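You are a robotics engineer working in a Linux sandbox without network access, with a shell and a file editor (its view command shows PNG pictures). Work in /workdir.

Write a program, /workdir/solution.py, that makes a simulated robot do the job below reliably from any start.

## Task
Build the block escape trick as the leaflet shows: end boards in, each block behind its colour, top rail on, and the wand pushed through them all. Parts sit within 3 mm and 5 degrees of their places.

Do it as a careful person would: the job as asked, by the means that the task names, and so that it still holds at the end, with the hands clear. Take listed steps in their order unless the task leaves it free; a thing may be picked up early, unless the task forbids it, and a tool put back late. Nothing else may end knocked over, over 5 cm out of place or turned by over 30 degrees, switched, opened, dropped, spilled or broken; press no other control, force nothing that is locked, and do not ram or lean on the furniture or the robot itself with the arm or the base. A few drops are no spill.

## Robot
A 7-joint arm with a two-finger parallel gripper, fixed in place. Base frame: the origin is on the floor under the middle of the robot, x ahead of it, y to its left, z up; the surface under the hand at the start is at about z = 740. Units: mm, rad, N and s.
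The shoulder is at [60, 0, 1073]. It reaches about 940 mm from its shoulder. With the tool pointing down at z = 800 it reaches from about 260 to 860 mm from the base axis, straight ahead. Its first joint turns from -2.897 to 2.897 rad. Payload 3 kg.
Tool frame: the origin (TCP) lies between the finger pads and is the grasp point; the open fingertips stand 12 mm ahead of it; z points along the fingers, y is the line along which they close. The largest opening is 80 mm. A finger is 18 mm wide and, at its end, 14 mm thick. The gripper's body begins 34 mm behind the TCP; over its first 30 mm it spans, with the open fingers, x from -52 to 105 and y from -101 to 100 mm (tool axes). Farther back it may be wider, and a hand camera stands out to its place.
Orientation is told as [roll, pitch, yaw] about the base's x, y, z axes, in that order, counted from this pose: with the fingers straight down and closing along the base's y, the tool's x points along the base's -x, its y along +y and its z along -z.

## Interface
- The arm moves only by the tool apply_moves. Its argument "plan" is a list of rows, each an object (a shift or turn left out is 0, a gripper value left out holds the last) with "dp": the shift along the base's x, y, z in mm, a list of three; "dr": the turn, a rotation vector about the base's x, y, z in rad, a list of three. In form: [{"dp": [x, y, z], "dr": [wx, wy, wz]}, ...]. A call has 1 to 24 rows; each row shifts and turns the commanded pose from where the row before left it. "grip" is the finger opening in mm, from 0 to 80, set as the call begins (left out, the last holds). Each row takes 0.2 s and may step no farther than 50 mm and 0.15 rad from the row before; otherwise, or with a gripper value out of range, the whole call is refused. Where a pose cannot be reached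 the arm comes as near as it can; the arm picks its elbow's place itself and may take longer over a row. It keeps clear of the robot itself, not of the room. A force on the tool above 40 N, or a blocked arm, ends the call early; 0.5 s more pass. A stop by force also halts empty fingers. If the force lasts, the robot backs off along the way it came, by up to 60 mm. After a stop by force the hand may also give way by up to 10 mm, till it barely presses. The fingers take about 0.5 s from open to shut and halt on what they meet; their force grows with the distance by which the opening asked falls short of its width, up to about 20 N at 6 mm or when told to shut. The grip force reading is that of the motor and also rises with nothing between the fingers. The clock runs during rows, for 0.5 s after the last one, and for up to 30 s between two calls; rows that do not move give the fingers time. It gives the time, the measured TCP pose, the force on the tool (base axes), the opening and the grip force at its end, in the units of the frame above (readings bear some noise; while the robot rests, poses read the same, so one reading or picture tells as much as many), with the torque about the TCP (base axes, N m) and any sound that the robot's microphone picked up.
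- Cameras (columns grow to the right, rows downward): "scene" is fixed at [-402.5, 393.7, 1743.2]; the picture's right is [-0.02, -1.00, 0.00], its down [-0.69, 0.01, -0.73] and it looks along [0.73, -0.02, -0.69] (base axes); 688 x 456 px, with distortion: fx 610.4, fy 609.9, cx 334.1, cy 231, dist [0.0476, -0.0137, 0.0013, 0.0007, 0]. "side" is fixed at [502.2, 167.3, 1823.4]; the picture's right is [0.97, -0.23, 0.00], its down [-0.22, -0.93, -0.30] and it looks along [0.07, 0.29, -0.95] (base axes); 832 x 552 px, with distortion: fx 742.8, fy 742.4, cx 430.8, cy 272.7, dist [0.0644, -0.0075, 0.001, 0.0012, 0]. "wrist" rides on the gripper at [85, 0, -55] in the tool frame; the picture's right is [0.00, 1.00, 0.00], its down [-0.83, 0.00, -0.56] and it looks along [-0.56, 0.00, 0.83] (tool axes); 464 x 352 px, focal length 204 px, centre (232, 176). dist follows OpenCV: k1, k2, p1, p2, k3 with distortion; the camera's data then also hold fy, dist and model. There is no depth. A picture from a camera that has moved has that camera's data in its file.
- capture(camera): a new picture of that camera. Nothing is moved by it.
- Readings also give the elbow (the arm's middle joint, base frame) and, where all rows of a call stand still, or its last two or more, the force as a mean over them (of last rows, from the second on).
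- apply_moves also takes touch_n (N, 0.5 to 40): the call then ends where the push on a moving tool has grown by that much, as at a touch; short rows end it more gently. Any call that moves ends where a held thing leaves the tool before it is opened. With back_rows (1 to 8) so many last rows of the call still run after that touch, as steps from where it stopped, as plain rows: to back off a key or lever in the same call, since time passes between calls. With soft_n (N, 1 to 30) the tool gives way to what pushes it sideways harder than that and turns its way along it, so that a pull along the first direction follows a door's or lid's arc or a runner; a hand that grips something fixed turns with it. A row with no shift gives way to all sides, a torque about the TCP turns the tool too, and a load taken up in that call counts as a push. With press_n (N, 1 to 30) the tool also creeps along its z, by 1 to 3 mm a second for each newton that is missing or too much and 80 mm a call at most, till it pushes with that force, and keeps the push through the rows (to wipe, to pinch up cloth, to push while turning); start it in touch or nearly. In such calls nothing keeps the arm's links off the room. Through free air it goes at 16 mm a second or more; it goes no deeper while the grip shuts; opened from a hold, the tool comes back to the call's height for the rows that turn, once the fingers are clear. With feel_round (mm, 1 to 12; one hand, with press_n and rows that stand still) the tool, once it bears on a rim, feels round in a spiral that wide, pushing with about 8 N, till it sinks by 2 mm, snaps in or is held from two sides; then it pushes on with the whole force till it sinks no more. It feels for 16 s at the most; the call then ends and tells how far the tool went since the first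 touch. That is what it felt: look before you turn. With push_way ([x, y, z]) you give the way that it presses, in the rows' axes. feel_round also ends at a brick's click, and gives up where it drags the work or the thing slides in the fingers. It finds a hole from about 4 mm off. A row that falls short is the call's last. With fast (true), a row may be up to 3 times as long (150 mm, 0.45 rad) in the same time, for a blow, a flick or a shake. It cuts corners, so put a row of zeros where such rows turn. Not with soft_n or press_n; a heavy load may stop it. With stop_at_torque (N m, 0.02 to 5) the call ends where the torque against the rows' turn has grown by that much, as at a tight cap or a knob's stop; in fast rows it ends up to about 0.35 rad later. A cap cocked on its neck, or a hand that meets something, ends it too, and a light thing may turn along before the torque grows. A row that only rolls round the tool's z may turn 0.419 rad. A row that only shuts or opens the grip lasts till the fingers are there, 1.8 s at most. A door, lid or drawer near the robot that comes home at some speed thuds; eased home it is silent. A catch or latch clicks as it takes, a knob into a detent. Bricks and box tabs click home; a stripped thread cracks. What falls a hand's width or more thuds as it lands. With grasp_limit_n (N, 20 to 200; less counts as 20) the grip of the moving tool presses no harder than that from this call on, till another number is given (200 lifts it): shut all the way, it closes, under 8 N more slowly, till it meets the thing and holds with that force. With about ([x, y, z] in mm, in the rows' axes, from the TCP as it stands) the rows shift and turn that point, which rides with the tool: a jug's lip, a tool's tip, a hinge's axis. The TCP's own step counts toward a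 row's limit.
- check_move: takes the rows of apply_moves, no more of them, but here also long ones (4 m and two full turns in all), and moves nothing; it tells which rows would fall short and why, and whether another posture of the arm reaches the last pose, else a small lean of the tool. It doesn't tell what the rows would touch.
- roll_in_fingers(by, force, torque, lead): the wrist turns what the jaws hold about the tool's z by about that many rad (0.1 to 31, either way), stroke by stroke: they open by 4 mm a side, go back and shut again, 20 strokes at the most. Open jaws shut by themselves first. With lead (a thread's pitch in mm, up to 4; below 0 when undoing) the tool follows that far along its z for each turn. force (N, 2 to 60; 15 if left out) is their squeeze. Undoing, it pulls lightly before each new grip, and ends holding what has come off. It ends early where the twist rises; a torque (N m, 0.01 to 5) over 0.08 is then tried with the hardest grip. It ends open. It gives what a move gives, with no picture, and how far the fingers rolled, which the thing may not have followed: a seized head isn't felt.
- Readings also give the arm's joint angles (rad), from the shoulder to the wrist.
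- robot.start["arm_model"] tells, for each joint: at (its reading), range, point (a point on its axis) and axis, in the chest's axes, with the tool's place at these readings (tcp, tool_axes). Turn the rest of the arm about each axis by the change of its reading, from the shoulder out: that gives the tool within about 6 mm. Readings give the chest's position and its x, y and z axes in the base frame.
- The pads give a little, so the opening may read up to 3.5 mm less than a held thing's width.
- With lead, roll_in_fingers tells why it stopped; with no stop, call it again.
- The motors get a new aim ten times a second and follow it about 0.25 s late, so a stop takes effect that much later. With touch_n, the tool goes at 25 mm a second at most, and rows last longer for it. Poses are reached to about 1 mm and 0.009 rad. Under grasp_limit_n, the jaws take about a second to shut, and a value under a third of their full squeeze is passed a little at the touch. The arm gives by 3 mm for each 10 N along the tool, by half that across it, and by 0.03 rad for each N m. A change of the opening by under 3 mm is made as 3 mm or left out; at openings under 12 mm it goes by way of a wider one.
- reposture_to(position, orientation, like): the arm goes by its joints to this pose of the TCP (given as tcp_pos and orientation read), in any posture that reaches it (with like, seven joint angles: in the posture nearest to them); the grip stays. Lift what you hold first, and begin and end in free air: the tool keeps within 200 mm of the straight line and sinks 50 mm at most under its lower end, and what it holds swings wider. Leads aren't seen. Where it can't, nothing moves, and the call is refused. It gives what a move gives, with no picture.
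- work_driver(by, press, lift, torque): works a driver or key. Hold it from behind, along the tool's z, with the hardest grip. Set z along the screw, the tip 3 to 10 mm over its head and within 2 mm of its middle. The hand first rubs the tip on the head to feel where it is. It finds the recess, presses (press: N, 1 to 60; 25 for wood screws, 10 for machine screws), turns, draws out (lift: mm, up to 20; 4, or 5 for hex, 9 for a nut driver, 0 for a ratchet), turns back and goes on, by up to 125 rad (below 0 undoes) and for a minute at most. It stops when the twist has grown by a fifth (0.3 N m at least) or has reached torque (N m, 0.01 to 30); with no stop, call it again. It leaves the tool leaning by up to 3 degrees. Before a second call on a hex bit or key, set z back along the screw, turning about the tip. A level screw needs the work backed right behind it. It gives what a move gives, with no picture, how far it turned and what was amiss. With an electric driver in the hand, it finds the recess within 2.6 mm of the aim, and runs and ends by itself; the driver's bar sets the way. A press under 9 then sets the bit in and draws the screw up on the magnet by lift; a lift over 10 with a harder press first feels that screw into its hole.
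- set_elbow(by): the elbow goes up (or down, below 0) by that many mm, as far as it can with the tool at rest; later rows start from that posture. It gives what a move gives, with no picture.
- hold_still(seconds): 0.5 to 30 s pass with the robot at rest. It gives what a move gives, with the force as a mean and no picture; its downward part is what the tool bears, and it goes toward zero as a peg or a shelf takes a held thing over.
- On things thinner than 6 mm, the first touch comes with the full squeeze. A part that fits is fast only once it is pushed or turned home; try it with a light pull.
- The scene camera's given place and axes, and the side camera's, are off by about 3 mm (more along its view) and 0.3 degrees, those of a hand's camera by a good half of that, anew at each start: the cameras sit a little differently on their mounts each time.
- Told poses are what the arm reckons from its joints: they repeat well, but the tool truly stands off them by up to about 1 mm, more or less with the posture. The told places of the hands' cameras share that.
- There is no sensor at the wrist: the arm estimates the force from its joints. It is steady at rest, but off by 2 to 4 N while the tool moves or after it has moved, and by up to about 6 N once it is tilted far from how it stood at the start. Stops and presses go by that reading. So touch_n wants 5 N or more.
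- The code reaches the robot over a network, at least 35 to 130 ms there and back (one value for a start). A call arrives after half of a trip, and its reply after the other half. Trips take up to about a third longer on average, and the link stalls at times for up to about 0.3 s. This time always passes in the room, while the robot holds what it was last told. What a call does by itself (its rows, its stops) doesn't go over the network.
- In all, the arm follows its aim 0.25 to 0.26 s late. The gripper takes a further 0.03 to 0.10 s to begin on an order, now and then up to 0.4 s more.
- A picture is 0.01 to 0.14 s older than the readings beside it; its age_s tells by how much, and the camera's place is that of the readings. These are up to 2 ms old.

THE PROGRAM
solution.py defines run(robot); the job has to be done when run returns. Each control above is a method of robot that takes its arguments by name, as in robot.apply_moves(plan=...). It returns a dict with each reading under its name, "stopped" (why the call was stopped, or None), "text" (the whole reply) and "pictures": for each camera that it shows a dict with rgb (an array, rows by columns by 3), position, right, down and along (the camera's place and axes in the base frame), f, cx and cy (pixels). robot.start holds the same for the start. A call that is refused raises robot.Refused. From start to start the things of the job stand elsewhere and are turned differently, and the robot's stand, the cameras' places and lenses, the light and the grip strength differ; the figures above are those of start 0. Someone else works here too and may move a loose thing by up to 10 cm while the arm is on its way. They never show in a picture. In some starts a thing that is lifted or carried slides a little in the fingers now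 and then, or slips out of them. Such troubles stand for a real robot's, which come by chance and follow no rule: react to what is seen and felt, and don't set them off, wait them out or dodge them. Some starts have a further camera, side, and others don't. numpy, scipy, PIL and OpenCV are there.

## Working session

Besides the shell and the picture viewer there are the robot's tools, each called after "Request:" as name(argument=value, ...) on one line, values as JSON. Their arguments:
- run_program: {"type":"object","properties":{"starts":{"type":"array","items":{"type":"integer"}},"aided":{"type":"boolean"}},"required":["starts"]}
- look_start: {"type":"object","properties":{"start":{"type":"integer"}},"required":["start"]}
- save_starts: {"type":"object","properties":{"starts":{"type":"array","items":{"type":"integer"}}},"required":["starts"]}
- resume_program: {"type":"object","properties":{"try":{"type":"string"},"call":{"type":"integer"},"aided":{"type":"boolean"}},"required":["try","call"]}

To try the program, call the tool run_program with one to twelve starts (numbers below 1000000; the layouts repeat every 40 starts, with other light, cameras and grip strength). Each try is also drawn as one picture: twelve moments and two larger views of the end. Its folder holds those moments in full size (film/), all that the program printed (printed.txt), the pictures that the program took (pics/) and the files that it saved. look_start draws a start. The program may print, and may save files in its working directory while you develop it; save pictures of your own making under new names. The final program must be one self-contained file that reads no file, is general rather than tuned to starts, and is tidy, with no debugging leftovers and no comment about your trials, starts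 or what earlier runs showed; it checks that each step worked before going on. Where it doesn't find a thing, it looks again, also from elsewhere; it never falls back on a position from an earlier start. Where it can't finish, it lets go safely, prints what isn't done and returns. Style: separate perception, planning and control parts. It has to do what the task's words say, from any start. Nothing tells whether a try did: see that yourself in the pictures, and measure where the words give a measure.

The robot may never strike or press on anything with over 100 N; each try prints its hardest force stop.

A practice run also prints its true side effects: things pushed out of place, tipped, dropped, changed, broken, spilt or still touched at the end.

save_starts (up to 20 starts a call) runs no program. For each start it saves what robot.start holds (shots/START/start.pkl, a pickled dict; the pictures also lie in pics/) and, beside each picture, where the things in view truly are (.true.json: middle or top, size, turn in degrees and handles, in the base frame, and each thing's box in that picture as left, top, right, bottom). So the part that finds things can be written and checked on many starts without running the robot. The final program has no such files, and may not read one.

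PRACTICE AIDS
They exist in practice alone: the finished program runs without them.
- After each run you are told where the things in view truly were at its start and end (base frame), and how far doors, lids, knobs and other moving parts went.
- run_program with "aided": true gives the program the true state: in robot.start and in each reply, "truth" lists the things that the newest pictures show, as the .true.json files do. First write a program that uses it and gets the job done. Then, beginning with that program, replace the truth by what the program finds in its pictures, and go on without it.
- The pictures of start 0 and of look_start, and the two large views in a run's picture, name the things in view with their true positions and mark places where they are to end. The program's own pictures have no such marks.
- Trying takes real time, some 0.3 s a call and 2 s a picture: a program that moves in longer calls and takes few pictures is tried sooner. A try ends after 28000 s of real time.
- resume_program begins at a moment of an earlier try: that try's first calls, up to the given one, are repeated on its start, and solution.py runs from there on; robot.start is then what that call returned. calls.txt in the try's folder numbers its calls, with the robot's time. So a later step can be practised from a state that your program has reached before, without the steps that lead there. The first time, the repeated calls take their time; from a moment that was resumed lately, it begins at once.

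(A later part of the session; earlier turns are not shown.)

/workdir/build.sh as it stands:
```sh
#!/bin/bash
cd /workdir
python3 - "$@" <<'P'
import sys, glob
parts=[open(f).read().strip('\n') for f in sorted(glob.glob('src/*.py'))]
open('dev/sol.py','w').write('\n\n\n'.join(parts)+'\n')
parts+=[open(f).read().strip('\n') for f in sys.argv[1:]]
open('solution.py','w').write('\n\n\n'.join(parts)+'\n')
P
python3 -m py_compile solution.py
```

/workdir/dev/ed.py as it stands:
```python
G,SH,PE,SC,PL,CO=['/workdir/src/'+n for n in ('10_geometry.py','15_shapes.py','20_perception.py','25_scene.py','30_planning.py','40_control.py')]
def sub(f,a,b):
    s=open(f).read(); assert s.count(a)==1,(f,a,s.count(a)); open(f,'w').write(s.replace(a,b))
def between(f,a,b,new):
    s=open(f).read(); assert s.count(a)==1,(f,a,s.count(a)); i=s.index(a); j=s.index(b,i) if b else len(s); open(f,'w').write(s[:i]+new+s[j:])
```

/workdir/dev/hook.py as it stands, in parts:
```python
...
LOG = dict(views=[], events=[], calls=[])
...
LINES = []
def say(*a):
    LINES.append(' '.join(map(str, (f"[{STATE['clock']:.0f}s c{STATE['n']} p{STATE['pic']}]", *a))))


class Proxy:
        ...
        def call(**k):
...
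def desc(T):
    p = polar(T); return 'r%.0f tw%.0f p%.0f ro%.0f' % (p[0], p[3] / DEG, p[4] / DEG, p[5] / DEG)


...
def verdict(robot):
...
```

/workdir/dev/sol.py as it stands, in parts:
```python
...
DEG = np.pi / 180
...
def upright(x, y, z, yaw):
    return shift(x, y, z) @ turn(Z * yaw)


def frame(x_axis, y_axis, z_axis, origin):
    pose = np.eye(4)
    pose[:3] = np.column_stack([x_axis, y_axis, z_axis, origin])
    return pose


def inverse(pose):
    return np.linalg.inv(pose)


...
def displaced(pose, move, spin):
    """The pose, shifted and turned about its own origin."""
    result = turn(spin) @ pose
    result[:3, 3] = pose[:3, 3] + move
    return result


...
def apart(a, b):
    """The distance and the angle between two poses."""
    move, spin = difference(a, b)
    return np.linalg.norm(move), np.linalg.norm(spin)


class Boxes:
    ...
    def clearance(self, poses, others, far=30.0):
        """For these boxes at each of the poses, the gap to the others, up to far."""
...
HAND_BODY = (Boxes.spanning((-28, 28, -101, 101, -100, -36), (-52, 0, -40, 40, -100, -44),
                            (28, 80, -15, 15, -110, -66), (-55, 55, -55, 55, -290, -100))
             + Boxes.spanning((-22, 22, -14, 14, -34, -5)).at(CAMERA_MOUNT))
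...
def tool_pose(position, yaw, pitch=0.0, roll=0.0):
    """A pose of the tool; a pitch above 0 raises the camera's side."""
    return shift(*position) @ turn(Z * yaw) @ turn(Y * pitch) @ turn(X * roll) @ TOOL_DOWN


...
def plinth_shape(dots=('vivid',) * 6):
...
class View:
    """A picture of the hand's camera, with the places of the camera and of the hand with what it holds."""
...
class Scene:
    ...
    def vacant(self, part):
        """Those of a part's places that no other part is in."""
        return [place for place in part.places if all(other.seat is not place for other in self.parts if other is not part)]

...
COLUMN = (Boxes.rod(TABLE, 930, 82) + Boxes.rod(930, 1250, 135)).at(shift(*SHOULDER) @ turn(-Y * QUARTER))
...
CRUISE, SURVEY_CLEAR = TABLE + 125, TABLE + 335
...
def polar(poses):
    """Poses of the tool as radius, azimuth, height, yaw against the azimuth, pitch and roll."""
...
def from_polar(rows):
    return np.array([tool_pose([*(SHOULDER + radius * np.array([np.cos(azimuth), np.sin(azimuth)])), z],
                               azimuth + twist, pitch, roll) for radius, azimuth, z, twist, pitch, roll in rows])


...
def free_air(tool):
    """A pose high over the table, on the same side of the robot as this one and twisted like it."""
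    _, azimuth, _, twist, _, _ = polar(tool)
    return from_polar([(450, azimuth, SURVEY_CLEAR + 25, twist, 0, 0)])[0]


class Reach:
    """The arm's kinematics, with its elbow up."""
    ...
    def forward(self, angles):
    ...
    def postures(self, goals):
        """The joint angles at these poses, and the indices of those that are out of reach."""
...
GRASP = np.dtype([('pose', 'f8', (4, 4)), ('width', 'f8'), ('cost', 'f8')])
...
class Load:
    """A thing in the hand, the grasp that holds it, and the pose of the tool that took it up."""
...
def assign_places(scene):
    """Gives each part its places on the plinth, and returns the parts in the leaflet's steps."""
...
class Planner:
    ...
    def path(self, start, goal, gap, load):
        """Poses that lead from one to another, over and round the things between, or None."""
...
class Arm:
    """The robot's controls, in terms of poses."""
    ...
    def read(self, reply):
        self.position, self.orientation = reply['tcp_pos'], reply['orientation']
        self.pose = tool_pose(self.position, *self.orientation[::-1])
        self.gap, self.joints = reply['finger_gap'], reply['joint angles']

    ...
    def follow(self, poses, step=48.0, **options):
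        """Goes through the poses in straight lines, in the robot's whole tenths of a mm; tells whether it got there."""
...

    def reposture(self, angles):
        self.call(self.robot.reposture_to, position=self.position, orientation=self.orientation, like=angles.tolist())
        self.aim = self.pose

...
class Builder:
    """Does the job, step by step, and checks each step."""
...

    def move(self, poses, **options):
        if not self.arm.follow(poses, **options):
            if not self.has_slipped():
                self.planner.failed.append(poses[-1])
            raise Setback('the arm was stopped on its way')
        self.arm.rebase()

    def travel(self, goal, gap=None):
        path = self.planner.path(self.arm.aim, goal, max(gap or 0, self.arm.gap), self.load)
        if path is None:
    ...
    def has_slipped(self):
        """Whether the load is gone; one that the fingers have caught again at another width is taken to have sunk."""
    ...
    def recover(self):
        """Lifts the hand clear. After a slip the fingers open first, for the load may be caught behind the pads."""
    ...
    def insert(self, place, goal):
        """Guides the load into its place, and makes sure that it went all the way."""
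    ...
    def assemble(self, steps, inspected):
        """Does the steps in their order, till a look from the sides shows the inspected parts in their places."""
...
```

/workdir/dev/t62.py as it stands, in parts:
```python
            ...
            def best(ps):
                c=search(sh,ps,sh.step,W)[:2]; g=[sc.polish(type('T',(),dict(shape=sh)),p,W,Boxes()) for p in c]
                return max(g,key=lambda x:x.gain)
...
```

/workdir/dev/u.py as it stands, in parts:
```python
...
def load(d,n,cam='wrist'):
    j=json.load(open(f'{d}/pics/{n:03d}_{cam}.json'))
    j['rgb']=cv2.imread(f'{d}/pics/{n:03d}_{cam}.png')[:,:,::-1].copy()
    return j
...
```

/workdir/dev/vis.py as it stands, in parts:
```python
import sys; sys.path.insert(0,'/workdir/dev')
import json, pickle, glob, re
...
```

```bash
cd /workdir; for s in 275 315; do grep -n "" runs/030_start$s/hook.txt | sed -n '/SEIZE wand/,$p' | cut -c1-330 | grep -v "plinth True\|SOUND" | head -30; echo; done
```

```text
121:[377s c205 p50] SEIZE wand w12 gap26 at [29.3 -0.7  3.9] r688 tw114 p-10 ro10 read 10.8 off [0.4 0.  0.4] [ 0.   0.2 -0. ]
122:[387s c210 p51]   held wand True [-0.4  0.6 -1. ] [ 0.  -0.   0.1] q47/0.39 err [-3.8  2.   0.7] -0.3 tilt40
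124:[395s c216 p53]    STAGE stayed err [0.1 1.7 0.5] -0.3 [-1.5, -0.5, 0.0]
125:[400s c217 p53] INSERT r323 tw-28 p-8 ro-30 mouth [-0.5 -0.1  0.8] [0.1 0.3 0.3] -> [-0.1 -0.1  0.1] [-0.1  0.  -0.1] n1 end [-0.1  0.8  0.8] [-0.1  0.   0.1] None [0.0, -0.8, -0.9]
127:[403s c220 p54]   track wand True [ 0.8 -1.5 -0.4] [-0.   0.   0.1] q35/0.52 err [-3.7  1.1  0.2] 0.8 tilt45 OFFSET 183.6
129:[405s c222 p55]   track wand True [-4.8 -0.5 -0.6] [-0.   0.   0.1] q63/0.55 err [ 0.5 -0.1 -0.4] 0.9 tilt45 OFFSET 178.7
130:[410s c225 p55] SEIZE wand w12 gap26 at [30.  -1.4  3.8] r277 tw-39 p-4 ro-20 read 11.2 off [-0.1 -0.   0.6] [ 0.   0.4 -0. ]
131:[418s c229 p55] PUSHED to 143.0 felt [-0.1 -0.5  0.7] [-0.   0.3  0.1] [-0.5, 1.1, -1.3] gap 11.2
133:[420s c231 p56]   track wand True [-0.3  1.2 -1.3] [ 0.   0.2 -0.8] q64/0.53 err [ 0.2 -1.7 -0.5] -1.2 tilt46 OFFSET 142.7
134:[426s c234 p56] SEIZE wand w12 gap26 at [90.  -1.4  3.8] r257 tw-42 p-1 ro-20 read 10.8 off [-0.3 -0.   0.5] [-0.   0.2 -0. ]
135:[434s c238 p56] PUSHED to 85.5 felt [-0.5 -0.9  0.4] [-0.2  0.3  0.4] [-0.8, 0.3, -0.1] gap 10.8
137:[436s c240 p57]   track wand True [ 0.3 -2.3 -0.6] [-0.   0.1  0.8] q40/0.45 err [ 1.   2.4 -0.3] 0.4 tilt45 OFFSET 85.8
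138:[442s c243 p57] SEIZE wand w12 gap26 at [139.   -2.6   7. ] r264 tw-40 p0 ro-20 read 11.2 off [ 0.4 -0.   0.3] [-0.   0.4 -0. ]
139:[452s c248 p57] PUSHED to 16.2 felt [-0.6 -0.3  0.9] [ 0.1  0.4 -0.1] [-1.6, -0.7, -0.9] gap 11.2
141:[454s c250 p58]   track wand True [ 0.2  0.7 -0.5] [-0.   0.1  0.1] q29/0.52 err [-0.4 -0.2 -0.6] -0.2 tilt45 OFFSET 16.4
142:[460s c253 p58] SEIZE wand w12 gap26 at [146.   -0.7   7.5] r313 tw-33 p0 ro-5 read 10.8 off [0.2 0.  0.7] [0.  0.3 0. ]
143:[465s c257 p58] PUSHED to -0.1 felt [ 0.2 -0.3  0.7] [0.2 0.2 0.2] [-0.1, 1.1, -1.9] gap 11.2
144:[465s c257 p58] INSPECT
146:[480s c262 p60]   track top rail True [-0.5  0.3 -0.9] [ 0.  -0.3  0. ] q89/0.42 err [-0.2  1.4 -1.2] -0.4 SEAT [-1.1 -0.  -0.9] [ 0.  -0.2 -0.2]
147:[480s c262 p60]   track wand True [-0.6  0.6 -0.7] [-0.  -0.1 -0.1] q32/0.44 err [-0.8  0.8 -0.6] -0.4 tilt45 OFFSET -0.7
148:[480s c262 p60] VERDICT n 10 worst 0.8 orange block yaw 0 wand [-0.  0.  0.]
149:[480s c262 p60] cpu 75

104:[312s c174 p41] SEIZE wand w12 gap26 at [28.7 -1.3  7.3] r687 tw114 p-10 ro10 read 10.6 off [ 0.2 -0.   0.5] [0. 0. 0.]
105:[323s c179 p42]   held wand True [-0.1  0.5  0.3] [0.  0.2 0.1] q45/0.36 err [-1.   0.4 -0.1] -0.4 tilt37
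107:[332s c186 p44]    STAGE stayed err [-0.4  0.6 -0.4] -0.5 [-1.5, 0.6, 2.4]
108:[337s c187 p44] INSERT r318 tw-26 p-9 ro-30 mouth [ 0.3 -0.2  0.3] [-0.3 -0.2  0. ] -> [ 0.1 -0.1 -0.2] [ 0.1 -0.1 -0.2] n2 end [ 0.2 -0.6 -0.4] [0.2 0.  0.2] None [-2.5, 0.1, 2.2]
110:[340s c190 p45]   track wand True [-2.1 -1.3 -0.5] [-0.   0.   0.4] q34/0.50 err [ 1.8 -0.  -0.6] 0.9 tilt41 OFFSET 180.9
112:[342s c192 p46]   track wand True [1.4 0.3 0. ] [ 0.   0.  -0.3] q56/0.51 err [ 0.2 -0.3 -0.7] 0.6 tilt41 OFFSET 182.3
113:[347s c195 p46] SEIZE wand w12 gap26 at [30.  -1.4  3.8] r269 tw-37 p-4 ro-20 read 10.6 off [-0.   0.   0.2] [ 0.  -0.3  0. ]
114:[354s c199 p46] PUSHED to 146.1 felt [ 0.3 -0.3  0.6] [-0.2 -0.5 -0.2] [-0.9, 0.2, 2.3] gap 10.6
116:[357s c201 p47]   track wand True [ 0.7 -1.8 -0.6] [-0.   0.1  0.4] q58/0.47 err [-0.1  1.6 -0.3] 0.8 tilt45 OFFSET 146.8
117:[362s c204 p47] SEIZE wand w12 gap26 at [129.7  -0.3   0.9] r220 tw-54 p18 ro-21 read 11.0 off [0.1 0.  0.8] [ 0. -0. -0.]
118:[371s c208 p47] PUSHED to 87.6 felt [-0.2  0.5  0.2] [-0.1 -0.3 -0.2] [-1.4, 1.0, 1.4] gap 11.0
120:[373s c210 p48]   track wand True [-0.4  0.2 -0.3] [-0.   0.  -0.1] q42/0.47 err [ 0.2 -0.1 -0.7] 0.4 tilt45 OFFSET 87.2
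121:[378s c213 p48] SEIZE wand w12 gap26 at [139.   -2.6   7. ] r259 tw-39 p0 ro-20 read 10.8 off [-0.5 -0.   0.4] [-0. -0.  0.]
122:[389s c218 p48] PUSHED to 18.3 felt [ 0.4 -0.2  0. ] [-0.1 -0.  -0.4] [-0.5, 0.6, 1.4] gap 10.8
124:[390s c220 p49]   track wand True [ 0.2 -0.  -0.2] [-0.  0. -0.] q26/0.45 err [-0.2 -0.7 -0.4] -0.6 tilt45 OFFSET 18.6
125:[396s c223 p49] SEIZE wand w12 gap26 at [146.   -1.3   7.4] r308 tw-32 p-0 ro-10 read 10.6 off [0.2 0.  0.7] [ 0.  -0.1 -0. ]
126:[402s c227 p49] PUSHED to 0.1 felt [ 0.3  0.1 -0.1] [-0.  -0.1 -0.4] [-2.1, 0.7, -0.1] gap 10.6
127:[402s c227 p49] INSPECT
129:[416s c232 p51]   track top rail True [ 0.1 -0.3 -0.7] [0.2 0.2 0. ] q91/0.44 err [-0.8  0.2 -0.8] -0.5 SEAT [ 0.5 -0.7 -0.3] [0.2 0.1 0.1]
130:[416s c232 p51]   track wand True [-0.2 -0.3 -0.5] [ 0. -0. -0.] q32/0.41 err [-0.4 -0.3 -0.7] 0.4 tilt43 OFFSET -0.1
131:[416s c232 p51] VERDICT n 10 worst 1.9 end board yaw 1 wand [ 0.2 -1.   0. ]
132:[416s c232 p51] cpu 51
```

Request:
save_starts(starts=[275])

```text
shots/275: start.pkl, pics/000_scene.true.json, pics/000_wrist.true.json, pics/000_side.true.json
```

```bash
cd /workdir; sed -n '186,192p' runs/029_start275/calls.txt | cut -c1-150; cat dev/miss.py | head -30
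```

```text
186 339.7 s apply_moves
187 340.9 s apply_moves
188 346.4 s apply_moves
189 347.8 s apply_moves
190 348.7 s set_elbow
191 349.6 s apply_moves
192 350.5 s set_elbow

_insert = Builder.insert


def insert(self, place, goal):
    if self.load.thing.name == 'wand' and place.anchor and not STATE.get('missed'):
        STATE['missed'] = True
        k = int(abs(self.scene.plinth.pose[0, 3])) % 3
        say('FORCED MISS', k)
        goal = moved(goal, [11 * Z, 11 * place.pose[:3, 1], -10 * place.pose[:3, 1]][k])
    return _insert(self, place, goal)


Builder.insert = insert
```

```bash
cd /workdir; cat > dev/resume275.py <<'E'


def run(robot):
    import types
    start = pickle.load(open('/workdir/shots/275/start.pkl', 'rb'))
    log = pickle.load(open('/workdir/runs/029_start275/log.pkl', 'rb'))
    e = [v for v in log['views'] if v['n'] == 46][0]
    proxy = Proxy(robot)
    b = Builder(types.SimpleNamespace(start=start))
    b.arm = Arm(proxy)
    sc = b.scene
    sc.mount, sc.cast = e['mount'], e['cast']
    for t, (n, p, s) in zip(sc.furniture + sc.parts, e['poses']):
        t.pose = p
    sc.dots = ['green', 'red', 'yellow', 'purple', 'orange', 'blue']; sc.plinth.shape = plinth_shape(sc.dots); steps = assign_places(sc)
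    for t, (n, p, s) in zip(sc.furniture + sc.parts, e['poses']):
        if s: t.seat = min(sc.vacant(t), key=lambda pl: apart(pl.pose, t.pose)[0])
    sc.overview = [View(v['pic'], v['tool'], v['gap'], e['mount'], e['cast']) for v in log['views'][:4]]
    sc.wand.pose = [x for x in log['events'] if x['kind'] == 'track' and x['name'] == 'wand'][0]['pose']
    rep = [c for c in log['calls'] if c[0] == 185][0][3]
    g = np.zeros(1, GRASP)[0]
    g['pose'], g['width'] = inverse(sc.wand.pose) @ tool_pose(rep['tcp_pos'], *rep['orientation'][::-1]), 12
    b.load = Load(sc.wand, g)
    try:
        b.assemble(steps, sc.parts[-2:])
        verdict(robot)
    finally:
        open('hook.txt', 'w').write('\n'.join(LINES) + '\n')
        pickle.dump(LOG, open('log.pkl', 'wb'))
E
./build.sh dev/hook.py dev/resume275.py
```

```text
(no output)
```

Request:
resume_program(try="029_start275", call=189, aided=true)

```text
start 275: the program crashed; ended at 376 s after 32 calls; force stops 0; side effects: escape wand is still touched; picture: runs/032_start275/film.png
truly, at the start (base frame, mm): weighted plinth middle [516.0, 51.0, 755.0], turned 165.0 degrees; green block middle [628.0, 270.0, 762.0], turned -95.0 degrees; red block middle [579.0, 217.0, 762.0], turned -9.0 degrees; yellow block middle [628.0, 336.0, 762.0], turned -174.0 degrees; purple block middle [564.0, 336.0, 762.0], turned -90.0 degrees; orange block middle [628.0, 204.0, 762.0], turned 0.0 degrees; blue block middle [564.0, 270.0, 762.0], turned 0.0 degrees; end board middle [695.0, 310.0, 774.0], turned -90.0 degrees; end board middle [695.0, 230.0, 774.0], turned -90.0 degrees; top rail middle [737.0, -306.0, 762.0], turned -88.0 degrees; black wand middle [687.0, -308.0, 762.0], turned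 -88.0 degrees
truly, at the end (base frame, mm): weighted plinth middle [516.0, 51.0, 755.0], turned 165.0 degrees; green block middle [602.0, 28.0, 781.0], turned 165.0 degrees; red block middle [568.0, 37.0, 781.0], turned -16.0 degrees; yellow block middle [533.0, 46.0, 781.0], turned 165.0 degrees; purple block middle [498.0, 56.0, 781.0], turned 165.0 degrees; orange block middle [463.0, 65.0, 781.0], turned -15.0 degrees; blue block middle [429.0, 74.0, 781.0], turned -16.0 degrees; end board middle [629.0, 20.0, 786.0], turned 165.0 degrees; end board middle [402.0, 82.0, 786.0], turned -15.0 degrees; top rail middle [516.0, 51.0, 807.0], turned -15.0 degrees; black wand middle [252.0, 137.0, 858.0], turned 165.0 degrees; block tray middle [630.0, 270.0, 746.0], turned -90.0 degrees
Traceback (most recent call last):
  File "solution.py", line 2347, in run
    b.assemble(steps, sc.parts[-2:])
    ~~~~~~~~~~^^^^^^^^^^^^^^^^^^^^^^
  File "solution.py", line 2124, in assemble
    self.persist(self.install, next(easy, waiting[0]) if len(waiting) > 1 else waiting[0], tries=16)
    ~~~~~~~~~~~~^^^^^^^^^^^^^^^^^^^^^^^^^^^^^^^^^^^^^^^^^^^^^^^^^^^^^^^^^^^^^^^^^^^^^^^^^^^^^^^^^^^^
  File "solution.py", line 1764, in persist
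    raise Trouble(reason)
<run_path>.Trouble: the arm was stopped on its way
```

```bash
cd /workdir; head -8 runs/032_start275/hook.txt | cut -c1-330
```

```text
[349s c1 p0]    STOP None ["out of reach, approached as far as the arm can: row 1 (row 1: the arm would meet the robot's body; short by 16.0 mm and 0.0 rad)"] [276.6, 132.7, 861.6] [0.3, 0.3, -1.3] 10.8 [2.859, 0.51, -1.871, 2.96, 0.148, 0.766, 0.939]
[349s c1 p0] SETBACK in move : the arm was stopped on its way 
[350s c2 p0]    STOP None ["out of reach, approached as far as the arm can: row 1 (row 1: the arm would meet the robot's body; short by 34.0 mm and 0.0 rad)"] [276.6, 132.7, 861.6] [0.3, 0.3, -1.3] 10.8 [2.859, 0.51, -1.871, 2.96, 0.148, 0.766, 0.939]
[350s c2 p0] SETBACK in move : the arm was stopped on its way 
[350s c3 p0]    STOP None ["out of reach, approached as far as the arm can: row 1 (row 1: the arm would meet the robot's body; short by 16.0 mm and 0.0 rad)"] [276.6, 132.7, 861.6] [0.3, 0.3, -1.3] 10.8 [2.859, 0.51, -1.871, 2.96, 0.148, 0.766, 0.939]
[350s c3 p0] SETBACK in move : the arm was stopped on its way 
[351s c4 p0]    STOP None ["out of reach, approached as far as the arm can: row 1 (row 1: the arm would meet the robot's body; short by 34.0 mm and 0.0 rad)"] [276.6, 132.7, 861.6] [0.3, 0.4, -1.4] 10.8 [2.859, 0.51, -1.871, 2.96, 0.148, 0.766, 0.939]
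[351s c4 p0] SETBACK in move : the arm was stopped on its way 
```

```bash
cd /workdir; ./build.sh dev/hook.py; cd dev; cat > t75.py <<'E'
from vis import *
start=pickle.load(open('/workdir/shots/275/start.pkl','rb'))
home=tool_pose(start['tcp_pos'],*start['orientation'][::-1]); chest=frame(*start['chest axes'],start['chest position'])
R=Reach(start['arm_model'],chest,home); print(np.array(start['arm_model']['range']).T, chest[:3,3])
rows=[]
for f in sorted(glob.glob('/workdir/runs/0[23]*/log.pkl')):
    d=pickle.load(open(f,'rb')); best=None
    for n,name,k,rep in d['calls']:
        if name=='apply_moves' and rep['joint angles'][3]>2.88:
            T=tool_pose(rep['tcp_pos'],*rep['orientation'][::-1]); p=polar(T)
            key=(rep['joint angles'][3]+('out of reach' in rep['text']))
            if best is None or key>best[0]: best=(key,n,p,rep,T)
    if best:
        key,n,p,rep,T=best
        print(f.split('/')[-2],n,'r%.0f az%.0f z%.0f tw%.0f p%.0f ro%.0f'%(p[0],p[1]/DEG,p[2],*(p[3:]/DEG)),np.array(rep['joint angles']),'mine',R.postures(T[None])[0][0][3].round(2),'col %.0f'%HAND_BODY.clearance(T,COLUMN,200)[0],'REACH' if key>3.5 else '')
E
python3 t75.py
```

```text
[[-2.86 -1.73 -2.86  0.1  -2.86 -0.58 -3.65]
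 [ 2.86  1.73  2.86  3.04  2.86  3.12  2.08]] [   0.     0.2 1073. ]
020_start103 196 r288 az50 z835 tw-2 p-10 ro10 [ 1.2  -0.12 -0.13  3.02  1.32  0.13 -1.09] mine 3.02 col 44 
021_start106 263 r322 az39 z851 tw14 p-0 ro10 [ 0.94 -0.14 -0.29  2.93  0.33  0.41 -0.58] mine 2.92 col 70 
021_start108 212 r294 az3 z816 tw20 p-0 ro10 [ 1.14 -0.08 -1.11  2.99  0.36  0.27 -0.74] mine 2.97 col 58 
022_start118 186 r307 az60 z788 tw-31 p-10 ro-10 [ 2.1   0.25 -1.04  2.94 -0.72  0.03  1.31] mine 2.86 col 77 
023_start134 194 r275 az-29 z842 tw34 p-4 ro20 [-0.43 -0.16 -0.17  2.97  0.53  0.57 -1.19] mine 2.97 col 56 
023_start148 179 r322 az2 z835 tw32 p-10 ro10 [-0.15 -0.06  0.25  2.92  0.88  0.33 -1.37] mine 2.92 col 70 
023_start155 290 r309 az21 z854 tw-34 p-10 ro-10 [ 0.54 -0.18 -0.2   2.97 -0.77  0.41  1.31] mine 2.98 col 74 
023_start158 200 r277 az71 z798 tw-44 p-4 ro-20 [ 1.85  0.06 -0.56  2.91 -0.58  0.46  1.4 ] mine 2.91 col 60 
024_start148 278 r272 az3 z771 tw21 p-4 ro20 [-1.09  0.31  1.    2.96  0.61  0.14 -1.13] mine 2.89 col 70 
025_start168 186 r328 az-39 z853 tw54 p-1 ro5 [ 0.11 -0.18 -0.89  2.91 -0.2   0.42 -0.85] mine 2.91 col 83 
026_start160 201 r317 az22 z852 tw33 p-1 ro10 [ 0.75 -0.15 -0.41  2.93  0.21  0.45 -0.82] mine 2.92 col 85 
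026_start174 236 r368 az-14 z858 tw-46 p-22 ro0 [-1.55 -0.32  1.48  2.96 -0.09 -0.    1.1 ] mine 2.83 col 94 
026_start177 176 r310 az22 z820 tw-30 p-9 ro-10 [ 2.16  0.31 -1.43  2.99  0.46  0.15  0.43] mine 2.93 col 83 
027_start183 202 r312 az52 z810 tw-2 p6 ro-0 [ 0.03  0.05  0.83  2.92 -0.13  0.31  0.13] mine 2.92 col 67 
027_start186 195 r346 az41 z856 tw13 p-0 ro5 [ 1.27 -0.12 -0.6   2.89  0.05  0.37 -0.3 ] mine 2.88 col 93 
027_start188 181 r255 az0 z858 tw19 p-8 ro30 [-1.   -0.35  0.85  2.99  1.06  0.95 -1.47] mine 3.02 col 15 
028_start194 193 r331 az20 z847 tw98 p16 ro0 [ 2.46  0.24 -1.96  2.94 -0.22  0.3  -1.36] mine 2.9 col 82 
028_start195 178 r235 az32 z787 tw-42 p-9 ro-30 [ 1.83  0.17 -1.04  2.96 -0.56  0.52  1.53] mine 2.93 col 37 
028_start198 207 r318 az62 z858 tw-34 p-10 ro-10 [ 1.14 -0.17 -0.07  2.96 -0.69  0.4   1.24] mine 2.96 col 78 
029_start195 207 r255 az27 z781 tw-42 p-1 ro-20 [ 1.54  0.17 -0.94  2.97 -0.31  0.34  1.16] mine 2.94 col 47 
029_start214 222 r367 az-14 z858 tw-45 p-22 ro-0 [-1.56 -0.3   1.39  2.95 -0.44  0.    1.34] mine 2.83 col 93 
029_start223 192 r309 az52 z809 tw-2 p6 ro0 [-0.04  0.05  0.9   2.93 -0.13  0.29  0.12] mine 2.93 col 63 
029_start228 228 r362 az8 z858 tw-39 p-22 ro-1 [-1.13 -0.31  1.44  3.   -0.11 -0.06  0.99] mine 2.84 col 63 
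029_start235 213 r258 az25 z787 tw-39 p0 ro-20 [ 1.62  0.16 -1.05  2.96 -0.27  0.37  1.08] mine 2.94 col 57 
029_start238 186 r318 az62 z858 tw-34 p-9 ro-10 [ 1.68 -0.2  -0.64  2.93 -0.86  0.48  1.36] mine 2.96 col 80 
029_start275 189 r254 az32 z862 tw-42 p-9 ro-30 [ 2.86  0.51 -1.87  2.96  0.15  0.77  0.94] mine 2.93 col 30 REACH
029_start315 177 r258 az32 z866 tw-42 p-8 ro-30 [ 2.85  0.52 -1.88  2.94  0.15  0.79  0.92] mine 2.92 col 35 REACH
030_start275 249 r317 az18 z858 tw-34 p0 ro-5 [ 0.53 -0.18 -0.24  2.95 -0.28  0.43  0.83] mine 2.95 col 76 
030_start315 212 r259 az25 z786 tw-39 p0 ro-20 [ 1.56  0.15 -1.    2.96 -0.32  0.37  1.11] mine 2.94 col 58 
032_start275 1 r254 az31 z862 tw-42 p-9 ro-30 [ 2.86  0.51 -1.87  2.96  0.15  0.77  0.94] mine 2.93 col 31 REACH
```

```bash
cd /workdir; cat > /tmp/e3.py <<'E'
import sys; sys.path.insert(0,'/workdir/dev')
from ed import *
sub(CO,'''    def move(self, poses, **options):
        if not self.arm.follow(poses, **options):
            if not self.has_slipped():
                self.planner.failed.append(poses[-1])
''','''    def move(self, poses, **options):
        """Goes through poses in free air; where the arm is stopped, it goes a few steps back the way it came."""
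        way = [self.arm.aim, *poses]
        if not self.arm.follow(poses, **options):
            if not self.has_slipped():
                self.planner.failed.append(poses[-1])
                reached = np.argmin([apart(pose, self.arm.pose)[0] for pose in way])
                self.arm.follow(way[:reached][::-1][:4], step=25.0)
''')
E
python3 /tmp/e3.py; ./build.sh dev/hook.py dev/resume275.py
```

```text
(no output)
```

Request:
resume_program(try="029_start275", call=187, aided=true)

```text
start 275: the program ran to its end; ended at 449 s after 60 calls; force stops 0; side effects: none; picture: runs/033_start275/film.png
truly, at the start (base frame, mm): weighted plinth middle [516.0, 51.0, 755.0], turned 165.0 degrees; green block middle [628.0, 270.0, 762.0], turned -95.0 degrees; red block middle [579.0, 217.0, 762.0], turned -9.0 degrees; yellow block middle [628.0, 336.0, 762.0], turned -174.0 degrees; purple block middle [564.0, 336.0, 762.0], turned -90.0 degrees; orange block middle [628.0, 204.0, 762.0], turned 0.0 degrees; blue block middle [564.0, 270.0, 762.0], turned 0.0 degrees; end board middle [695.0, 310.0, 774.0], turned -90.0 degrees; end board middle [695.0, 230.0, 774.0], turned -90.0 degrees; top rail middle [737.0, -306.0, 762.0], turned -88.0 degrees; black wand middle [687.0, -308.0, 762.0], turned -88.0 degrees
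truly, at the end (base frame, mm): weighted plinth middle [516.0, 51.0, 755.0], turned 165.0 degrees; green block middle [602.0, 27.0, 781.0], turned 165.0 degrees; red block middle [568.0, 37.0, 781.0], turned -15.0 degrees; yellow block middle [533.0, 46.0, 781.0], turned 165.0 degrees; purple block middle [499.0, 55.0, 781.0], turned 165.0 degrees; orange block middle [463.0, 65.0, 781.0], turned -15.0 degrees; blue block middle [429.0, 74.0, 781.0], turned -15.0 degrees; end board middle [629.0, 20.0, 786.0], turned 165.0 degrees; end board middle [402.0, 82.0, 786.0], turned -15.0 degrees; top rail middle [516.0, 51.0, 807.0], turned -15.0 degrees; black wand middle [515.0, 50.0, 780.0], turned 165.0 degrees; block escape leaflet middle [895.0, 30.0, 873.0], turned -90.0 degrees; block tray middle [630.0, 270.0, 746.0], turned -90.0 degrees; wand tray middle [715.0, -307.0, 751.0], turned -88.0 degrees
```

```bash
cd /workdir; head -14 $(ls -d runs/*_start275 | tail -1)/hook.txt | cut -c1-400;  tail -1 $(ls -d runs/*_start275 | tail -1)/hook.txt
```

```text
[349s c3 p1]   held wand True [-0.3  1.1 -0.6] [0.  0.1 0.1] q47/0.39 err [-4.2  1.5  0. ] -0.5 tilt40
[349s c3 p1]   plinth True [0. 0. 0.] [-0.  0. -0.] q0.07 err [0.  1.2 0.1] -0.3
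[358s c11 p3]    STAGE stayed err [0.  1.2 0.1] -0.3 [0.1, -0.3, -0.2]
[364s c12 p3] INSERT r323 tw-27 p-9 ro-30 mouth [-0.7 -0.4 -0.6] [-0.  -0.3  0.3] -> [-0.2  0.1  0.2] [-0.3  0.1  0.1] n3 end [-0.  -0.5  0.3] [-0.3  0.1 -0.1] None [-0.6, 0.3, -0.7]
[366s c15 p4]   plinth True [ 0.5  1.3 -0.6] [0. 0. 0.] q0.33 err [-0.8  0.1 -0.5] -0.3
[366s c15 p4]   track wand True [-13.3  -0.8  -1.2] [-0.   0.   0.3] q39/0.59 err [ 7.9 -2.4 -2. ] 1.0 tilt39 OFFSET 169.5
[369s c17 p5]   plinth True [ 0.  -0.4 -0. ] [ 0.  0. -0.] q-0.23 err [-0.7  0.4 -0.5] -0.4
[369s c17 p5]   track wand True [ 9.6 -0.3  1.4] [ 0.  -0.2 -0.4] q66/0.47 err [-1.3  0.9 -1.3] 0.6 tilt39 OFFSET 179.2
[372s c19 p6]   plinth True [-0.3  0.6 -0. ] [ 0. -0. -0.] q0.35 err [-0.6 -0.2 -0.5] -0.4
[372s c19 p6]   track wand True [-0.7 -0.9 -0.3] [-0.   0.   0.2] q63/0.56 err [-0.2  0.9 -1.5] 0.8 tilt39 OFFSET 178.5
[377s c22 p6] SEIZE wand w12 gap26 at [30.  -1.4  3.8] r277 tw-38 p-4 ro-20 read 10.8 off [-0.3 -0.  -0.6] [-0.   0.1 -0. ]
[385s c26 p6] PUSHED to 143.0 felt [-0.1 -1.1 -1. ] [-0.2 -0.   0.2] [0.3, 1.1, -0.7] gap 10.8
[387s c28 p7]   plinth True [ 0.1  0.3 -0.1] [ 0. -0. -0.] q0.34 err [-0.8 -0.5 -0.7] -0.4
[387s c28 p7]   track wand True [-0.1  1.  -1.2] [ 0.   0.2 -0.6] q66/0.55 err [ 0.2 -1.6 -1.2] -1.0 tilt45 OFFSET 142.8
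[448s c59 p11] VERDICT n 10 worst 1.4 black wand yaw 0 wand [0.7 1.2 0. ]
```

```bash
cd /workdir; python3 - <<'E'
s=open('dev/resume275.py').read()
s=s.replace('''    try:
        b.assemble''','''    poses = [b.arm.aim]
    for row in [c for c in log['calls'] if c[0] == 189][0][2]['plan']:
        poses.append(displaced(poses[-1], row['dp'], row['dr']))
    try:
        try:
            b.move(poses[1:])
        except Setback:
            say('backed off to', desc(b.arm.pose), b.arm.joints)
            b.recover()
        b.assemble''')
open('dev/resume275.py','w').write(s)
E
./build.sh dev/hook.py dev/resume275.py
```

```text
(no output)
```

Request:
resume_program(try="029_start275", call=188, aided=true)

```text
start 275: the program crashed; ended at 352 s after 4 calls; force stops 0; side effects: escape wand is still touched; picture: runs/034_start275/film.png
truly, at the start (base frame, mm): weighted plinth middle [516.0, 51.0, 755.0], turned 165.0 degrees; green block middle [628.0, 270.0, 762.0], turned -95.0 degrees; red block middle [579.0, 217.0, 762.0], turned -9.0 degrees; yellow block middle [628.0, 336.0, 762.0], turned -174.0 degrees; purple block middle [564.0, 336.0, 762.0], turned -90.0 degrees; orange block middle [628.0, 204.0, 762.0], turned 0.0 degrees; blue block middle [564.0, 270.0, 762.0], turned 0.0 degrees; end board middle [695.0, 310.0, 774.0], turned -90.0 degrees; end board middle [695.0, 230.0, 774.0], turned -90.0 degrees; top rail middle [737.0, -306.0, 762.0], turned -88.0 degrees; black wand middle [687.0, -308.0, 762.0], turned -88.0 degrees
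truly, at the end (base frame, mm): weighted plinth middle [516.0, 51.0, 755.0], turned 165.0 degrees; green block middle [602.0, 28.0, 781.0], turned 165.0 degrees; red block middle [568.0, 37.0, 781.0], turned -16.0 degrees; yellow block middle [533.0, 46.0, 781.0], turned 165.0 degrees; purple block middle [498.0, 56.0, 781.0], turned 165.0 degrees; orange block middle [463.0, 65.0, 781.0], turned -15.0 degrees; blue block middle [429.0, 74.0, 781.0], turned -16.0 degrees; end board middle [629.0, 20.0, 786.0], turned 165.0 degrees; end board middle [402.0, 82.0, 786.0], turned -15.0 degrees; top rail middle [516.0, 51.0, 807.0], turned -15.0 degrees; black wand middle [420.0, 240.0, 1101.0], turned 170.0 degrees; block tray middle [630.0, 270.0, 746.0], turned -90.0 degrees
Traceback (most recent call last):
  File "solution.py", line 2355, in run
    b.move(poses[1:])
    ~~~~~~^^^^^^^^^^^
  File "solution.py", line 2225, in outer
    r = inner(self, *a, **k)
  File "solution.py", line 1723, in move
    raise Setback('the arm was stopped on its way')
<run_path>.Setback: the arm was stopped on its way

During handling of the above exception, another exception occurred:

Traceback (most recent call last):
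  File "solution.py", line 1641, in call
    reply = control(**arguments)
  File "solution.py", line 2187, in call
    r = target(**k)
Refused: it found no way there; nothing moved

The above exception was the direct cause of the following exception:

Traceback (most recent call last):
  File "solution.py", line 2358, in run
    b.recover()
    ~~~~~~~~~^^
  File "solution.py", line 1782, in recover
    self.unwind()
    ~~~~~~~~~~~^^
  File "solution.py", line 1788, in unwind
    self.arm.reposture(angles)
    ~~~~~~~~~~~~~~~~~~^^^^^^^^
  File "solution.py", line 2225, in outer
    r = inner(self, *a, **k)
  File "solution.py", line 1696, in reposture
    self.call(self.robot.reposture_to, position=self.position, orientation=self.orientation, like=angles.tolist())
    ~~~~~~~~~^^^^^^^^^^^^^^^^^^^^^^^^^^^^^^^^^^^^^^^^^^^^^^^^^^^^^^^^^^^^^^^^^^^^^^^^^^^^^^^^^^^^^^^^^^^^^^^^^^^^^
  File "solution.py", line 1643, in call
    raise Setback(f'a move was refused ({refusal})') from refusal
<run_path>.Setback: a move was refused (it found no way there; nothing moved)
```

```bash
cd /workdir; head -9 $(ls -d runs/*_start275 | tail -1)/hook.txt | cut -c1-500;  tail -1 $(ls -d runs/*_start275 | tail -1)/hook.txt
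```

```text
[348s c1 p0]    STOP None ["out of reach, approached as far as the arm can: row 4 (row 4: the arm would meet the robot's body; short by 18.0 mm and 0.0 rad)"] [276.3, 131.5, 860.8] [-0.9, 0.7, -0.7] 10.8 [2.855, 0.508, -1.869, 2.964, 0.147, 0.761, 0.939]
[350s c2 p0] SETBACK in move : the arm was stopped on its way 
[350s c2 p0] backed off to r368 tw-42 p-9 ro-30 [2.466, 0.424, -1.696, 2.613, -0.024, 0.923, 0.925]
[352s c3 p0] SETBACK in reposture : a move was refused (it found no way there; nothing moved) 
[352s c3 p0] SETBACK in reposture : a move was refused (it found no way there; nothing moved) 
```

```bash
cd /workdir/dev; cat > t76.py <<'E'
from vis import *
start=pickle.load(open('/workdir/shots/275/start.pkl','rb'))
home=tool_pose(start['tcp_pos'],*start['orientation'][::-1]); chest=frame(*start['chest axes'],start['chest position'])
R=Reach(start['arm_model'],chest,home)
d=pickle.load(open('/workdir/runs/034_start275/log.pkl','rb'))
rep=d['calls'][-1][3]; T=tool_pose(rep['tcp_pos'],*rep['orientation'][::-1]); J=np.array(rep['joint angles']); print(polar(T),J,rep['elbow'])
N=R.postures(T[None])[0][0]; print(N)
P=R.forward(np.linspace(J,N,9))[0]
for p in P: print(p[:3,3]-T[:3,3], apart(p,T)[1]/DEG)
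for r,z in itertools.product((400,450,500,550,600),(1000,1100)):
    G=from_polar([(r,0.5,z,0,0,0)]); print(r,z,R.postures(G)[0][0])
E
python3 t76.py
```

```text
[ 450.86    0.55 1100.4    -0.73   -0.01    0.  ] [ 2.54  0.63 -2.15  2.3   0.54  1.26  0.29] [-25.0, 141.9, 1355.0]
[ 0.55 -0.32  0.    2.33 -0.    1.12  0.74]
[-0.19  0.26  0.38] 0.11097467423939873
[  6.88 -20.78 -78.17] 11.12468971544807
[  -0.34  -32.61 -135.05] 19.241495775851327
[ -11.94  -31.88 -165.87] 24.034370725630886
[ -19.48  -21.67 -169.61] 25.405168069808518
[ -19.21   -8.71 -148.5 ] 23.41095366443827
[ -12.61    0.55 -107.83] 18.263224238235914
[ -4.57   3.   -55.24] 10.308927430973931
[-0. -0. -0.] 1.2791771819952636e-05
400 1000 [ 0.5  -0.35  0.    2.64 -0.    0.85  0.  ]
400 1100 [ 0.5  -0.48  0.    2.48 -0.    1.14  0.  ]
450 1000 [ 0.5  -0.2   0.    2.49 -0.    0.85  0.  ]
450 1100 [ 0.5  -0.32  0.    2.34 -0.    1.12  0.  ]
500 1000 [ 0.5  -0.05  0.    2.33 -0.    0.87  0.  ]
500 1100 [ 0.5  -0.16  0.    2.18 -0.    1.12  0.  ]
550 1000 [ 0.5   0.09  0.    2.15 -0.    0.9   0.  ]
550 1100 [ 0.5  -0.01  0.    2.01 -0.    1.15  0.  ]
600 1000 [ 0.5   0.23  0.    1.96 -0.    0.95  0.  ]
600 1100 [ 0.5   0.14  0.    1.82 -0.    1.19  0.  ]
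```

```bash
cd /workdir; cat > /tmp/e4.py <<'E'
import sys; sys.path.insert(0,'/workdir/dev')
from ed import *
sub(PL,'''    """A pose high over the table, on the same side of the robot as this one and twisted like it."""''','''    """A pose high over the table, on the same side and with the same twist, at which the upper arm can stand upright."""''')
sub(PL,"(450, azimuth, SURVEY_CLEAR + 25","(550, azimuth, SURVEY_CLEAR + 25")
sub(CO,'''    def reposture(self, angles):
''','''    def reposture(self, angles):
        self.call(self.robot.set_elbow, by=400)
''')
E
python3 /tmp/e4.py; ./build.sh dev/hook.py dev/resume275.py
```

```text
(no output)
```

Request:
resume_program(try="029_start275", call=188, aided=true)

```text
start 275: the program ran to its end; ended at 598 s after 128 calls; force stops 0; side effects: none; picture: runs/035_start275/film.png
truly, at the start (base frame, mm): weighted plinth middle [516.0, 51.0, 755.0], turned 165.0 degrees; green block middle [628.0, 270.0, 762.0], turned -95.0 degrees; red block middle [579.0, 217.0, 762.0], turned -9.0 degrees; yellow block middle [628.0, 336.0, 762.0], turned -174.0 degrees; purple block middle [564.0, 336.0, 762.0], turned -90.0 degrees; orange block middle [628.0, 204.0, 762.0], turned 0.0 degrees; blue block middle [564.0, 270.0, 762.0], turned 0.0 degrees; end board middle [695.0, 310.0, 774.0], turned -90.0 degrees; end board middle [695.0, 230.0, 774.0], turned -90.0 degrees; top rail middle [737.0, -306.0, 762.0], turned -88.0 degrees; black wand middle [687.0, -308.0, 762.0], turned -88.0 degrees
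truly, at the end (base frame, mm): weighted plinth middle [599.0, 29.0, 755.0], turned 162.0 degrees; green block middle [685.0, 1.0, 781.0], turned 162.0 degrees; red block middle [651.0, 12.0, 781.0], turned -18.0 degrees; yellow block middle [616.0, 23.0, 781.0], turned 162.0 degrees; purple block middle [582.0, 34.0, 781.0], turned 162.0 degrees; orange block middle [547.0, 45.0, 781.0], turned -18.0 degrees; blue block middle [513.0, 56.0, 781.0], turned -18.0 degrees; end board middle [711.0, -8.0, 787.0], turned 162.0 degrees; end board middle [487.0, 65.0, 786.0], turned -18.0 degrees; top rail middle [600.0, 28.0, 807.0], turned -18.0 degrees; black wand middle [599.0, 29.0, 780.0], turned -18.0 degrees; block escape leaflet middle [895.0, 30.0, 873.0], turned -90.0 degrees; block tray middle [630.0, 270.0, 746.0], turned -90.0 degrees; wand tray middle [715.0, -307.0, 751.0], turned -88.0 degrees
```

```bash
cd /workdir; head -11 $(ls -d runs/*_start275 | tail -1)/hook.txt | cut -c1-400;  tail -1 $(ls -d runs/*_start275 | tail -1)/hook.txt
```

```text
[348s c1 p0]    STOP None ["out of reach, approached as far as the arm can: row 4 (row 4: the arm would meet the robot's body; short by 18.0 mm and 0.0 rad)"] [276.6, 131.9, 861.2] [-0.4, 1.0, -1.0] 10.8 [2.857, 0.508, -1.871, 2.962, 0.145, 0.763, 0.939]
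[350s c2 p0] SETBACK in move : the arm was stopped on its way 
[350s c2 p0] backed off to r367 tw-42 p-9 ro-30 [2.468, 0.422, -1.698, 2.615, -0.028, 0.922, 0.927]
[353s c4 p0]    STOP None ['out of reach, approached as far as the arm can: row 1'] [529.1, 287.1, 1099.8] [-1.1, -1.4, 0.2] 10.8 [2.342, 0.068, -1.815, 2.012, 0.072, 1.145, 0.675]
[357s c5 p0] UNWOUND [ 2.3  0.1 -1.8  2.   0.1  1.1  0.7] -> [ 0.8 -0.  -0.3  2.   0.   1.1  0.7] like [ 0.5 -0.   0.   2.  -0.   1.1  0.7] [-0.2  0.   0. ] [-0.   0.3  0. ] clock: 357.2 | tcp_pos: [529.5, 286.9, 1099.9] | orientation: [0.002, 0.004, -0.178] | force: [0.3, -0.5, -1.0] | moment: [0.07, -0.09, -0.01] | finger_gap: 10.8 | grip_force: 20.4 | joint angles: [0.812, -0.012, -0.262, 2.007
[361s c7 p1]   held wand True [ 0.2  0.1 -0. ] [-0.  -0.3 -0.1] q53/0.42 err [-3.7  2.4  3.2] -2.0 tilt34
[361s c7 p1]   plinth True [0. 0. 0.] [-0.  0. -0.] q0.20 err [0.  1.2 0.1] -0.3
[366s c12 p2]      touch [31.7  0.1 -5.2] [ 0.1 -0.4  0.1] [1.9, 0.8, 0.1]
[368s c13 p2] SETBACK in insert : the wand did not go in felt [31.7  0.1 -5.2] [ 0.1 -0.4  0.1] [1.9, 0.8, 0.1] gap 10.8
[372s c16 p3]   held wand True [ 1.7  2.  -6.6] [-0.  -3.  -0.7] q56/0.44 err [-2.4 -0.8 -2.7] -0.9 tilt33
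[372s c16 p3]   plinth True [0. 0. 0.] [-0.  0. -0.] q0.02 err [-2.   1.2  0.1] -0.3
[596s c127 p33] VERDICT n 10 worst 1.4 top rail yaw 0 wand [0. 0. 0.]
```

```bash
cd /workdir; sed -n '10,75p' runs/035_start275/hook.txt | grep -v SOUND | cut -c1-230
```

```text
[372s c16 p3]   held wand True [ 1.7  2.  -6.6] [-0.  -3.  -0.7] q56/0.44 err [-2.4 -0.8 -2.7] -0.9 tilt33
[372s c16 p3]   plinth True [0. 0. 0.] [-0.  0. -0.] q0.02 err [-2.   1.2  0.1] -0.3
[379s c23 p4]      touch [28.4 -0.1 -2.9] [ 0.2 -0.1 -0.2] [-0.1, -0.3, -0.2]
[380s c24 p4] SETBACK in insert : the wand did not go in felt [28.4 -0.1 -2.9] [ 0.2 -0.1 -0.2] [-0.1, -0.3, -0.2] gap 10.8
[384s c27 p5]   held wand True [ 1.6  0.  -0.2] [-0.  -0.2 -0. ] q54/0.42 err [-0.7 -1.5 -3.8] -1.5 tilt32
[384s c27 p5]   plinth True [0. 0. 0.] [-0.  0. -0.] q0.04 err [-4.   2.2  0.1] -0.3
[391s c33 p6]      touch [25.2  0.5 -3.1] [-0.3  0.3 -0.2] [-0.1, -0.3, -0.5]
[392s c34 p6] SETBACK in insert : the wand did not go in felt [25.2  0.5 -3.1] [-0.3  0.3 -0.2] [-0.1, -0.3, -0.5] gap 10.8
[396s c37 p7]   held wand True [ 1.3  0.3 -1.6] [-0.  -2.1 -0.4] q58/0.44 err [-0.  -1.7 -3.3] -1.6 tilt31
[396s c37 p7]   plinth True [0. 0. 0.] [-0.  0. -0.] q0.07 err [-6.   2.2  0.1] -0.3
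[396s c37 p7] HUNT plinth
[405s c41 p9] locate plinth True [521.5  50.  755. ] q167/0.55 err [-0.5  0.  -0. ] -0.5
[411s c43 p10]   held wand True [ 0.3 -0.2  0.1] [-0.  -1.5 -0.2] q66/0.49 err [-0.2 -1.9 -3. ] -1.8 tilt31
[411s c43 p10]   plinth True [-0. -0. -0.] [ 0. -0. -0.] q0.13 err [-0.5  0.  -0. ] -0.5
[425s c50 p11] INSERT r326 tw-31 p-2 ro-30 mouth [0.3 0.3 0.4] [ 0.2 -0.1  0.3] -> [0.1 0.2 0.3] [-0.1 -0.1 -0. ] n2 end [ 1.5 -0.2 -1.2] [-0.1 -0.   0.2] None [-6.2, 2.1, -1.2]
[428s c53 p12]   plinth False [-0. -0. -0.] [ 0. -0. -0.] q-0.03 err [-77.5  21.   -0. ] 2.5
[428s c53 p12]   track wand True [-10.   -0.6  10.8] [ 2.3 12.3  6.3] q-13/-0.10 err [14.9 -1.3 27.9] 4.3 tilt22 OFFSET 175.2
[428s c53 p12] INSPECT
[438s c58 p14]   plinth False [-0. -0. -0.] [ 0. -0. -0.] q-0.07 err [-77.5  21.   -0. ] 2.5
[438s c58 p14] HUNT plinth
[446s c62 p16] locate plinth True [598.2  29.5 755.1] q70/0.42 err [-0.8  0.5  0.1] 0.2
[446s c62 p16]   track wand True [11.1  8.4 -4. ] [-1.   1.6  5.9] q63/0.28 err [ 71.8 -17.8  11.5] 1.1 tilt22 OFFSET 195.1
[455s c64 p17]   track wand True [-8.8  0.3 -1.8] [ 0.2  0.1 -1.8] q36/0.47 err [ 80.5 -19.9  10.6] -0.8 tilt22 
[460s c67 p17] SEIZE wand w12 gap26 at [-29.3  -0.7   3.9] r393 tw-23 p-16 ro-10 read 10.8 off [ 0.5  0.  -0.1] [-0.  -0.4 -0. ]
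[466s c71 p18]   held wand True [27.7  0.1 -2.4] [ 0.3 -5.  -1. ] q34/0.30 err [ 53.2 -17.6   0.7] -1.2 tilt22
[466s c71 p18]   plinth True [ 0. -0.  0.] [0. 0. 0.] q0.11 err [-0.8  0.5  0.1] 0.2
[466s c71 p18] HUNT plinth
[474s c75 p20] locate plinth True [597.9  28.6 755.7] q172/0.54 err [-1.1 -0.4  0.7] 0.2
[493s c77 p21]   held wand True [0.1 0.6 0.1] [ 0.  -0.1 -0. ] q32/0.28 err [-30.9  46.4   6.8] -0.2 tilt13
[498s c80 p21]      touch [ 0.1 -0.4 -0.6] [ 0.4 -0.2  0.6] [-0.7, -0.4, 0.2]
[498s c80 p21] INSERT r402 tw140 p-16 ro0 spare end [-0.2  0.3 -2.1] [-0.2 -0.2 -0.7] touch [-0.7, -0.4, 0.2]
[502s c84 p22]   track wand False [ 0. -0.  0.] [ 0. -0.  0.] q10/0.07 err [-30.1  46.7   0.5] -0.1 tilt8 
[502s c84 p22] SETBACK in approach : the wand is not where it was 
[504s c85 p22] HUNT wand
[512s c89 p24]   plinth True [-1.4 -0.3  0.4] [ 0. -0.  0.] q0.37 err [ 0.3 -0.6  1.1] 0.2
[512s c89 p24] locate wand True [ 510.8 -196.1  746.1] q239/0.53 err [0.8 0.9 0.1] 0.3 tilt8
[524s c91 p25]   track wand True [-0.3 -0.2  0.2] [ 0.  -0.1  0. ] q127/0.57 err [1.1 0.8 0.3] 0.3 tilt8 
[529s c93 p26]   track wand True [-0.1  0.9 -0.1] [0. 0. 0.] q95/0.49 err [0.5 0.2 0.3] 0.3 tilt8 
[534s c96 p26] SEIZE wand w12 gap26 at [30.   0.   7.5] r466 tw-34 p-0 ro-1 read 11.2 off [0.2 0.  0.1] [ 0.  -0.1  0. ]
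[541s c100 p27]   held wand True [-0.7 -0.4 -0.3] [-0.   0.6 -0. ] q46/0.43 err [ 1.1 -0.9 -0.2] 0.3 tilt13
[541s c100 p27]   plinth True [-0.  0.  0.] [-0. -0. -0.] q0.01 err [ 0.3 -0.6  1.1] 0.2
[548s c106 p29]    STAGE stayed err [ 0.3 -0.6  1.1] 0.2 [-1.3, 1.3, -1.6]
[559s c108 p29] INSERT r401 tw-29 p0 ro-20 mouth [ 1.1 -0.   0.6] [-0.1 -0.2 -0.1] -> [ 1.  -0.1  0.1] [-0.1 -0.2 -0.1] n1 end [-0.4  0.2  0.5] [-0.1  0.1  0.1] None [-1.4, -0.4, -0.3]
[562s c111 p30]   plinth True [ 0.2  1.  -0.7] [ 0.  -0.  -0.1] q0.38 err [-0.2 -1.5  0.4] 0.1
[562s c111 p30]   track wand True [ 0.4 -1.6 -0.5] [ 0.   0.1 -0.1] q48/0.60 err [ 0.1 -0.1 -0.4] -0.0 tilt19 OFFSET 123.0
[566s c113 p31]   plinth True [ 0.1 -0.5 -0.3] [ 0. -0. -0.] q0.50 err [-0.2 -1.1  0.1] 0.1
[566s c113 p31]   track wand True [ 0.   2.7 -0.7] [ 0.   0.1 -0.9] q59/0.53 err [-0.6 -2.2 -1.5] -0.9 tilt19 OFFSET 123.1
[571s c116 p31] SEIZE wand w12 gap26 at [146.   -0.7   7.5] r305 tw-40 p-1 ro-5 read 10.8 off [ 0.2  0.  -0.4] [ 0.  -0.4 -0. ]
[587s c122 p31] PUSHED to 0.1 felt [ 0.3  0.4 -0.8] [-0.2 -0.4 -0.1] [-1.4, -2.3, 3.9] gap 10.8
[587s c122 p31] INSPECT
[596s c127 p33]   plinth True [0.6 0.1 0.1] [ 0.  -0.   0.1] q0.36 err [-0.8 -1.   0.2] 0.1
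[596s c127 p33]   track top rail True [-1.6 -0.7  0.4] [-0.  0. -0.] q105/0.35 err [ 0.2 -0.2  0.3] 0.1 SEAT [-2.1 -0.5  0.4] [-0. -0. -0.]
[596s c127 p33]   track wand True [-1.3 -0.6 -0.3] [-0.   0.1 -0. ] q42/0.57 err [ 0.5 -0.8 -0.1] 0.1 tilt23 OFFSET -1.2
[596s c127 p33] VERDICT n 10 worst 1.4 top rail yaw 0 wand [0. 0. 0.]
```

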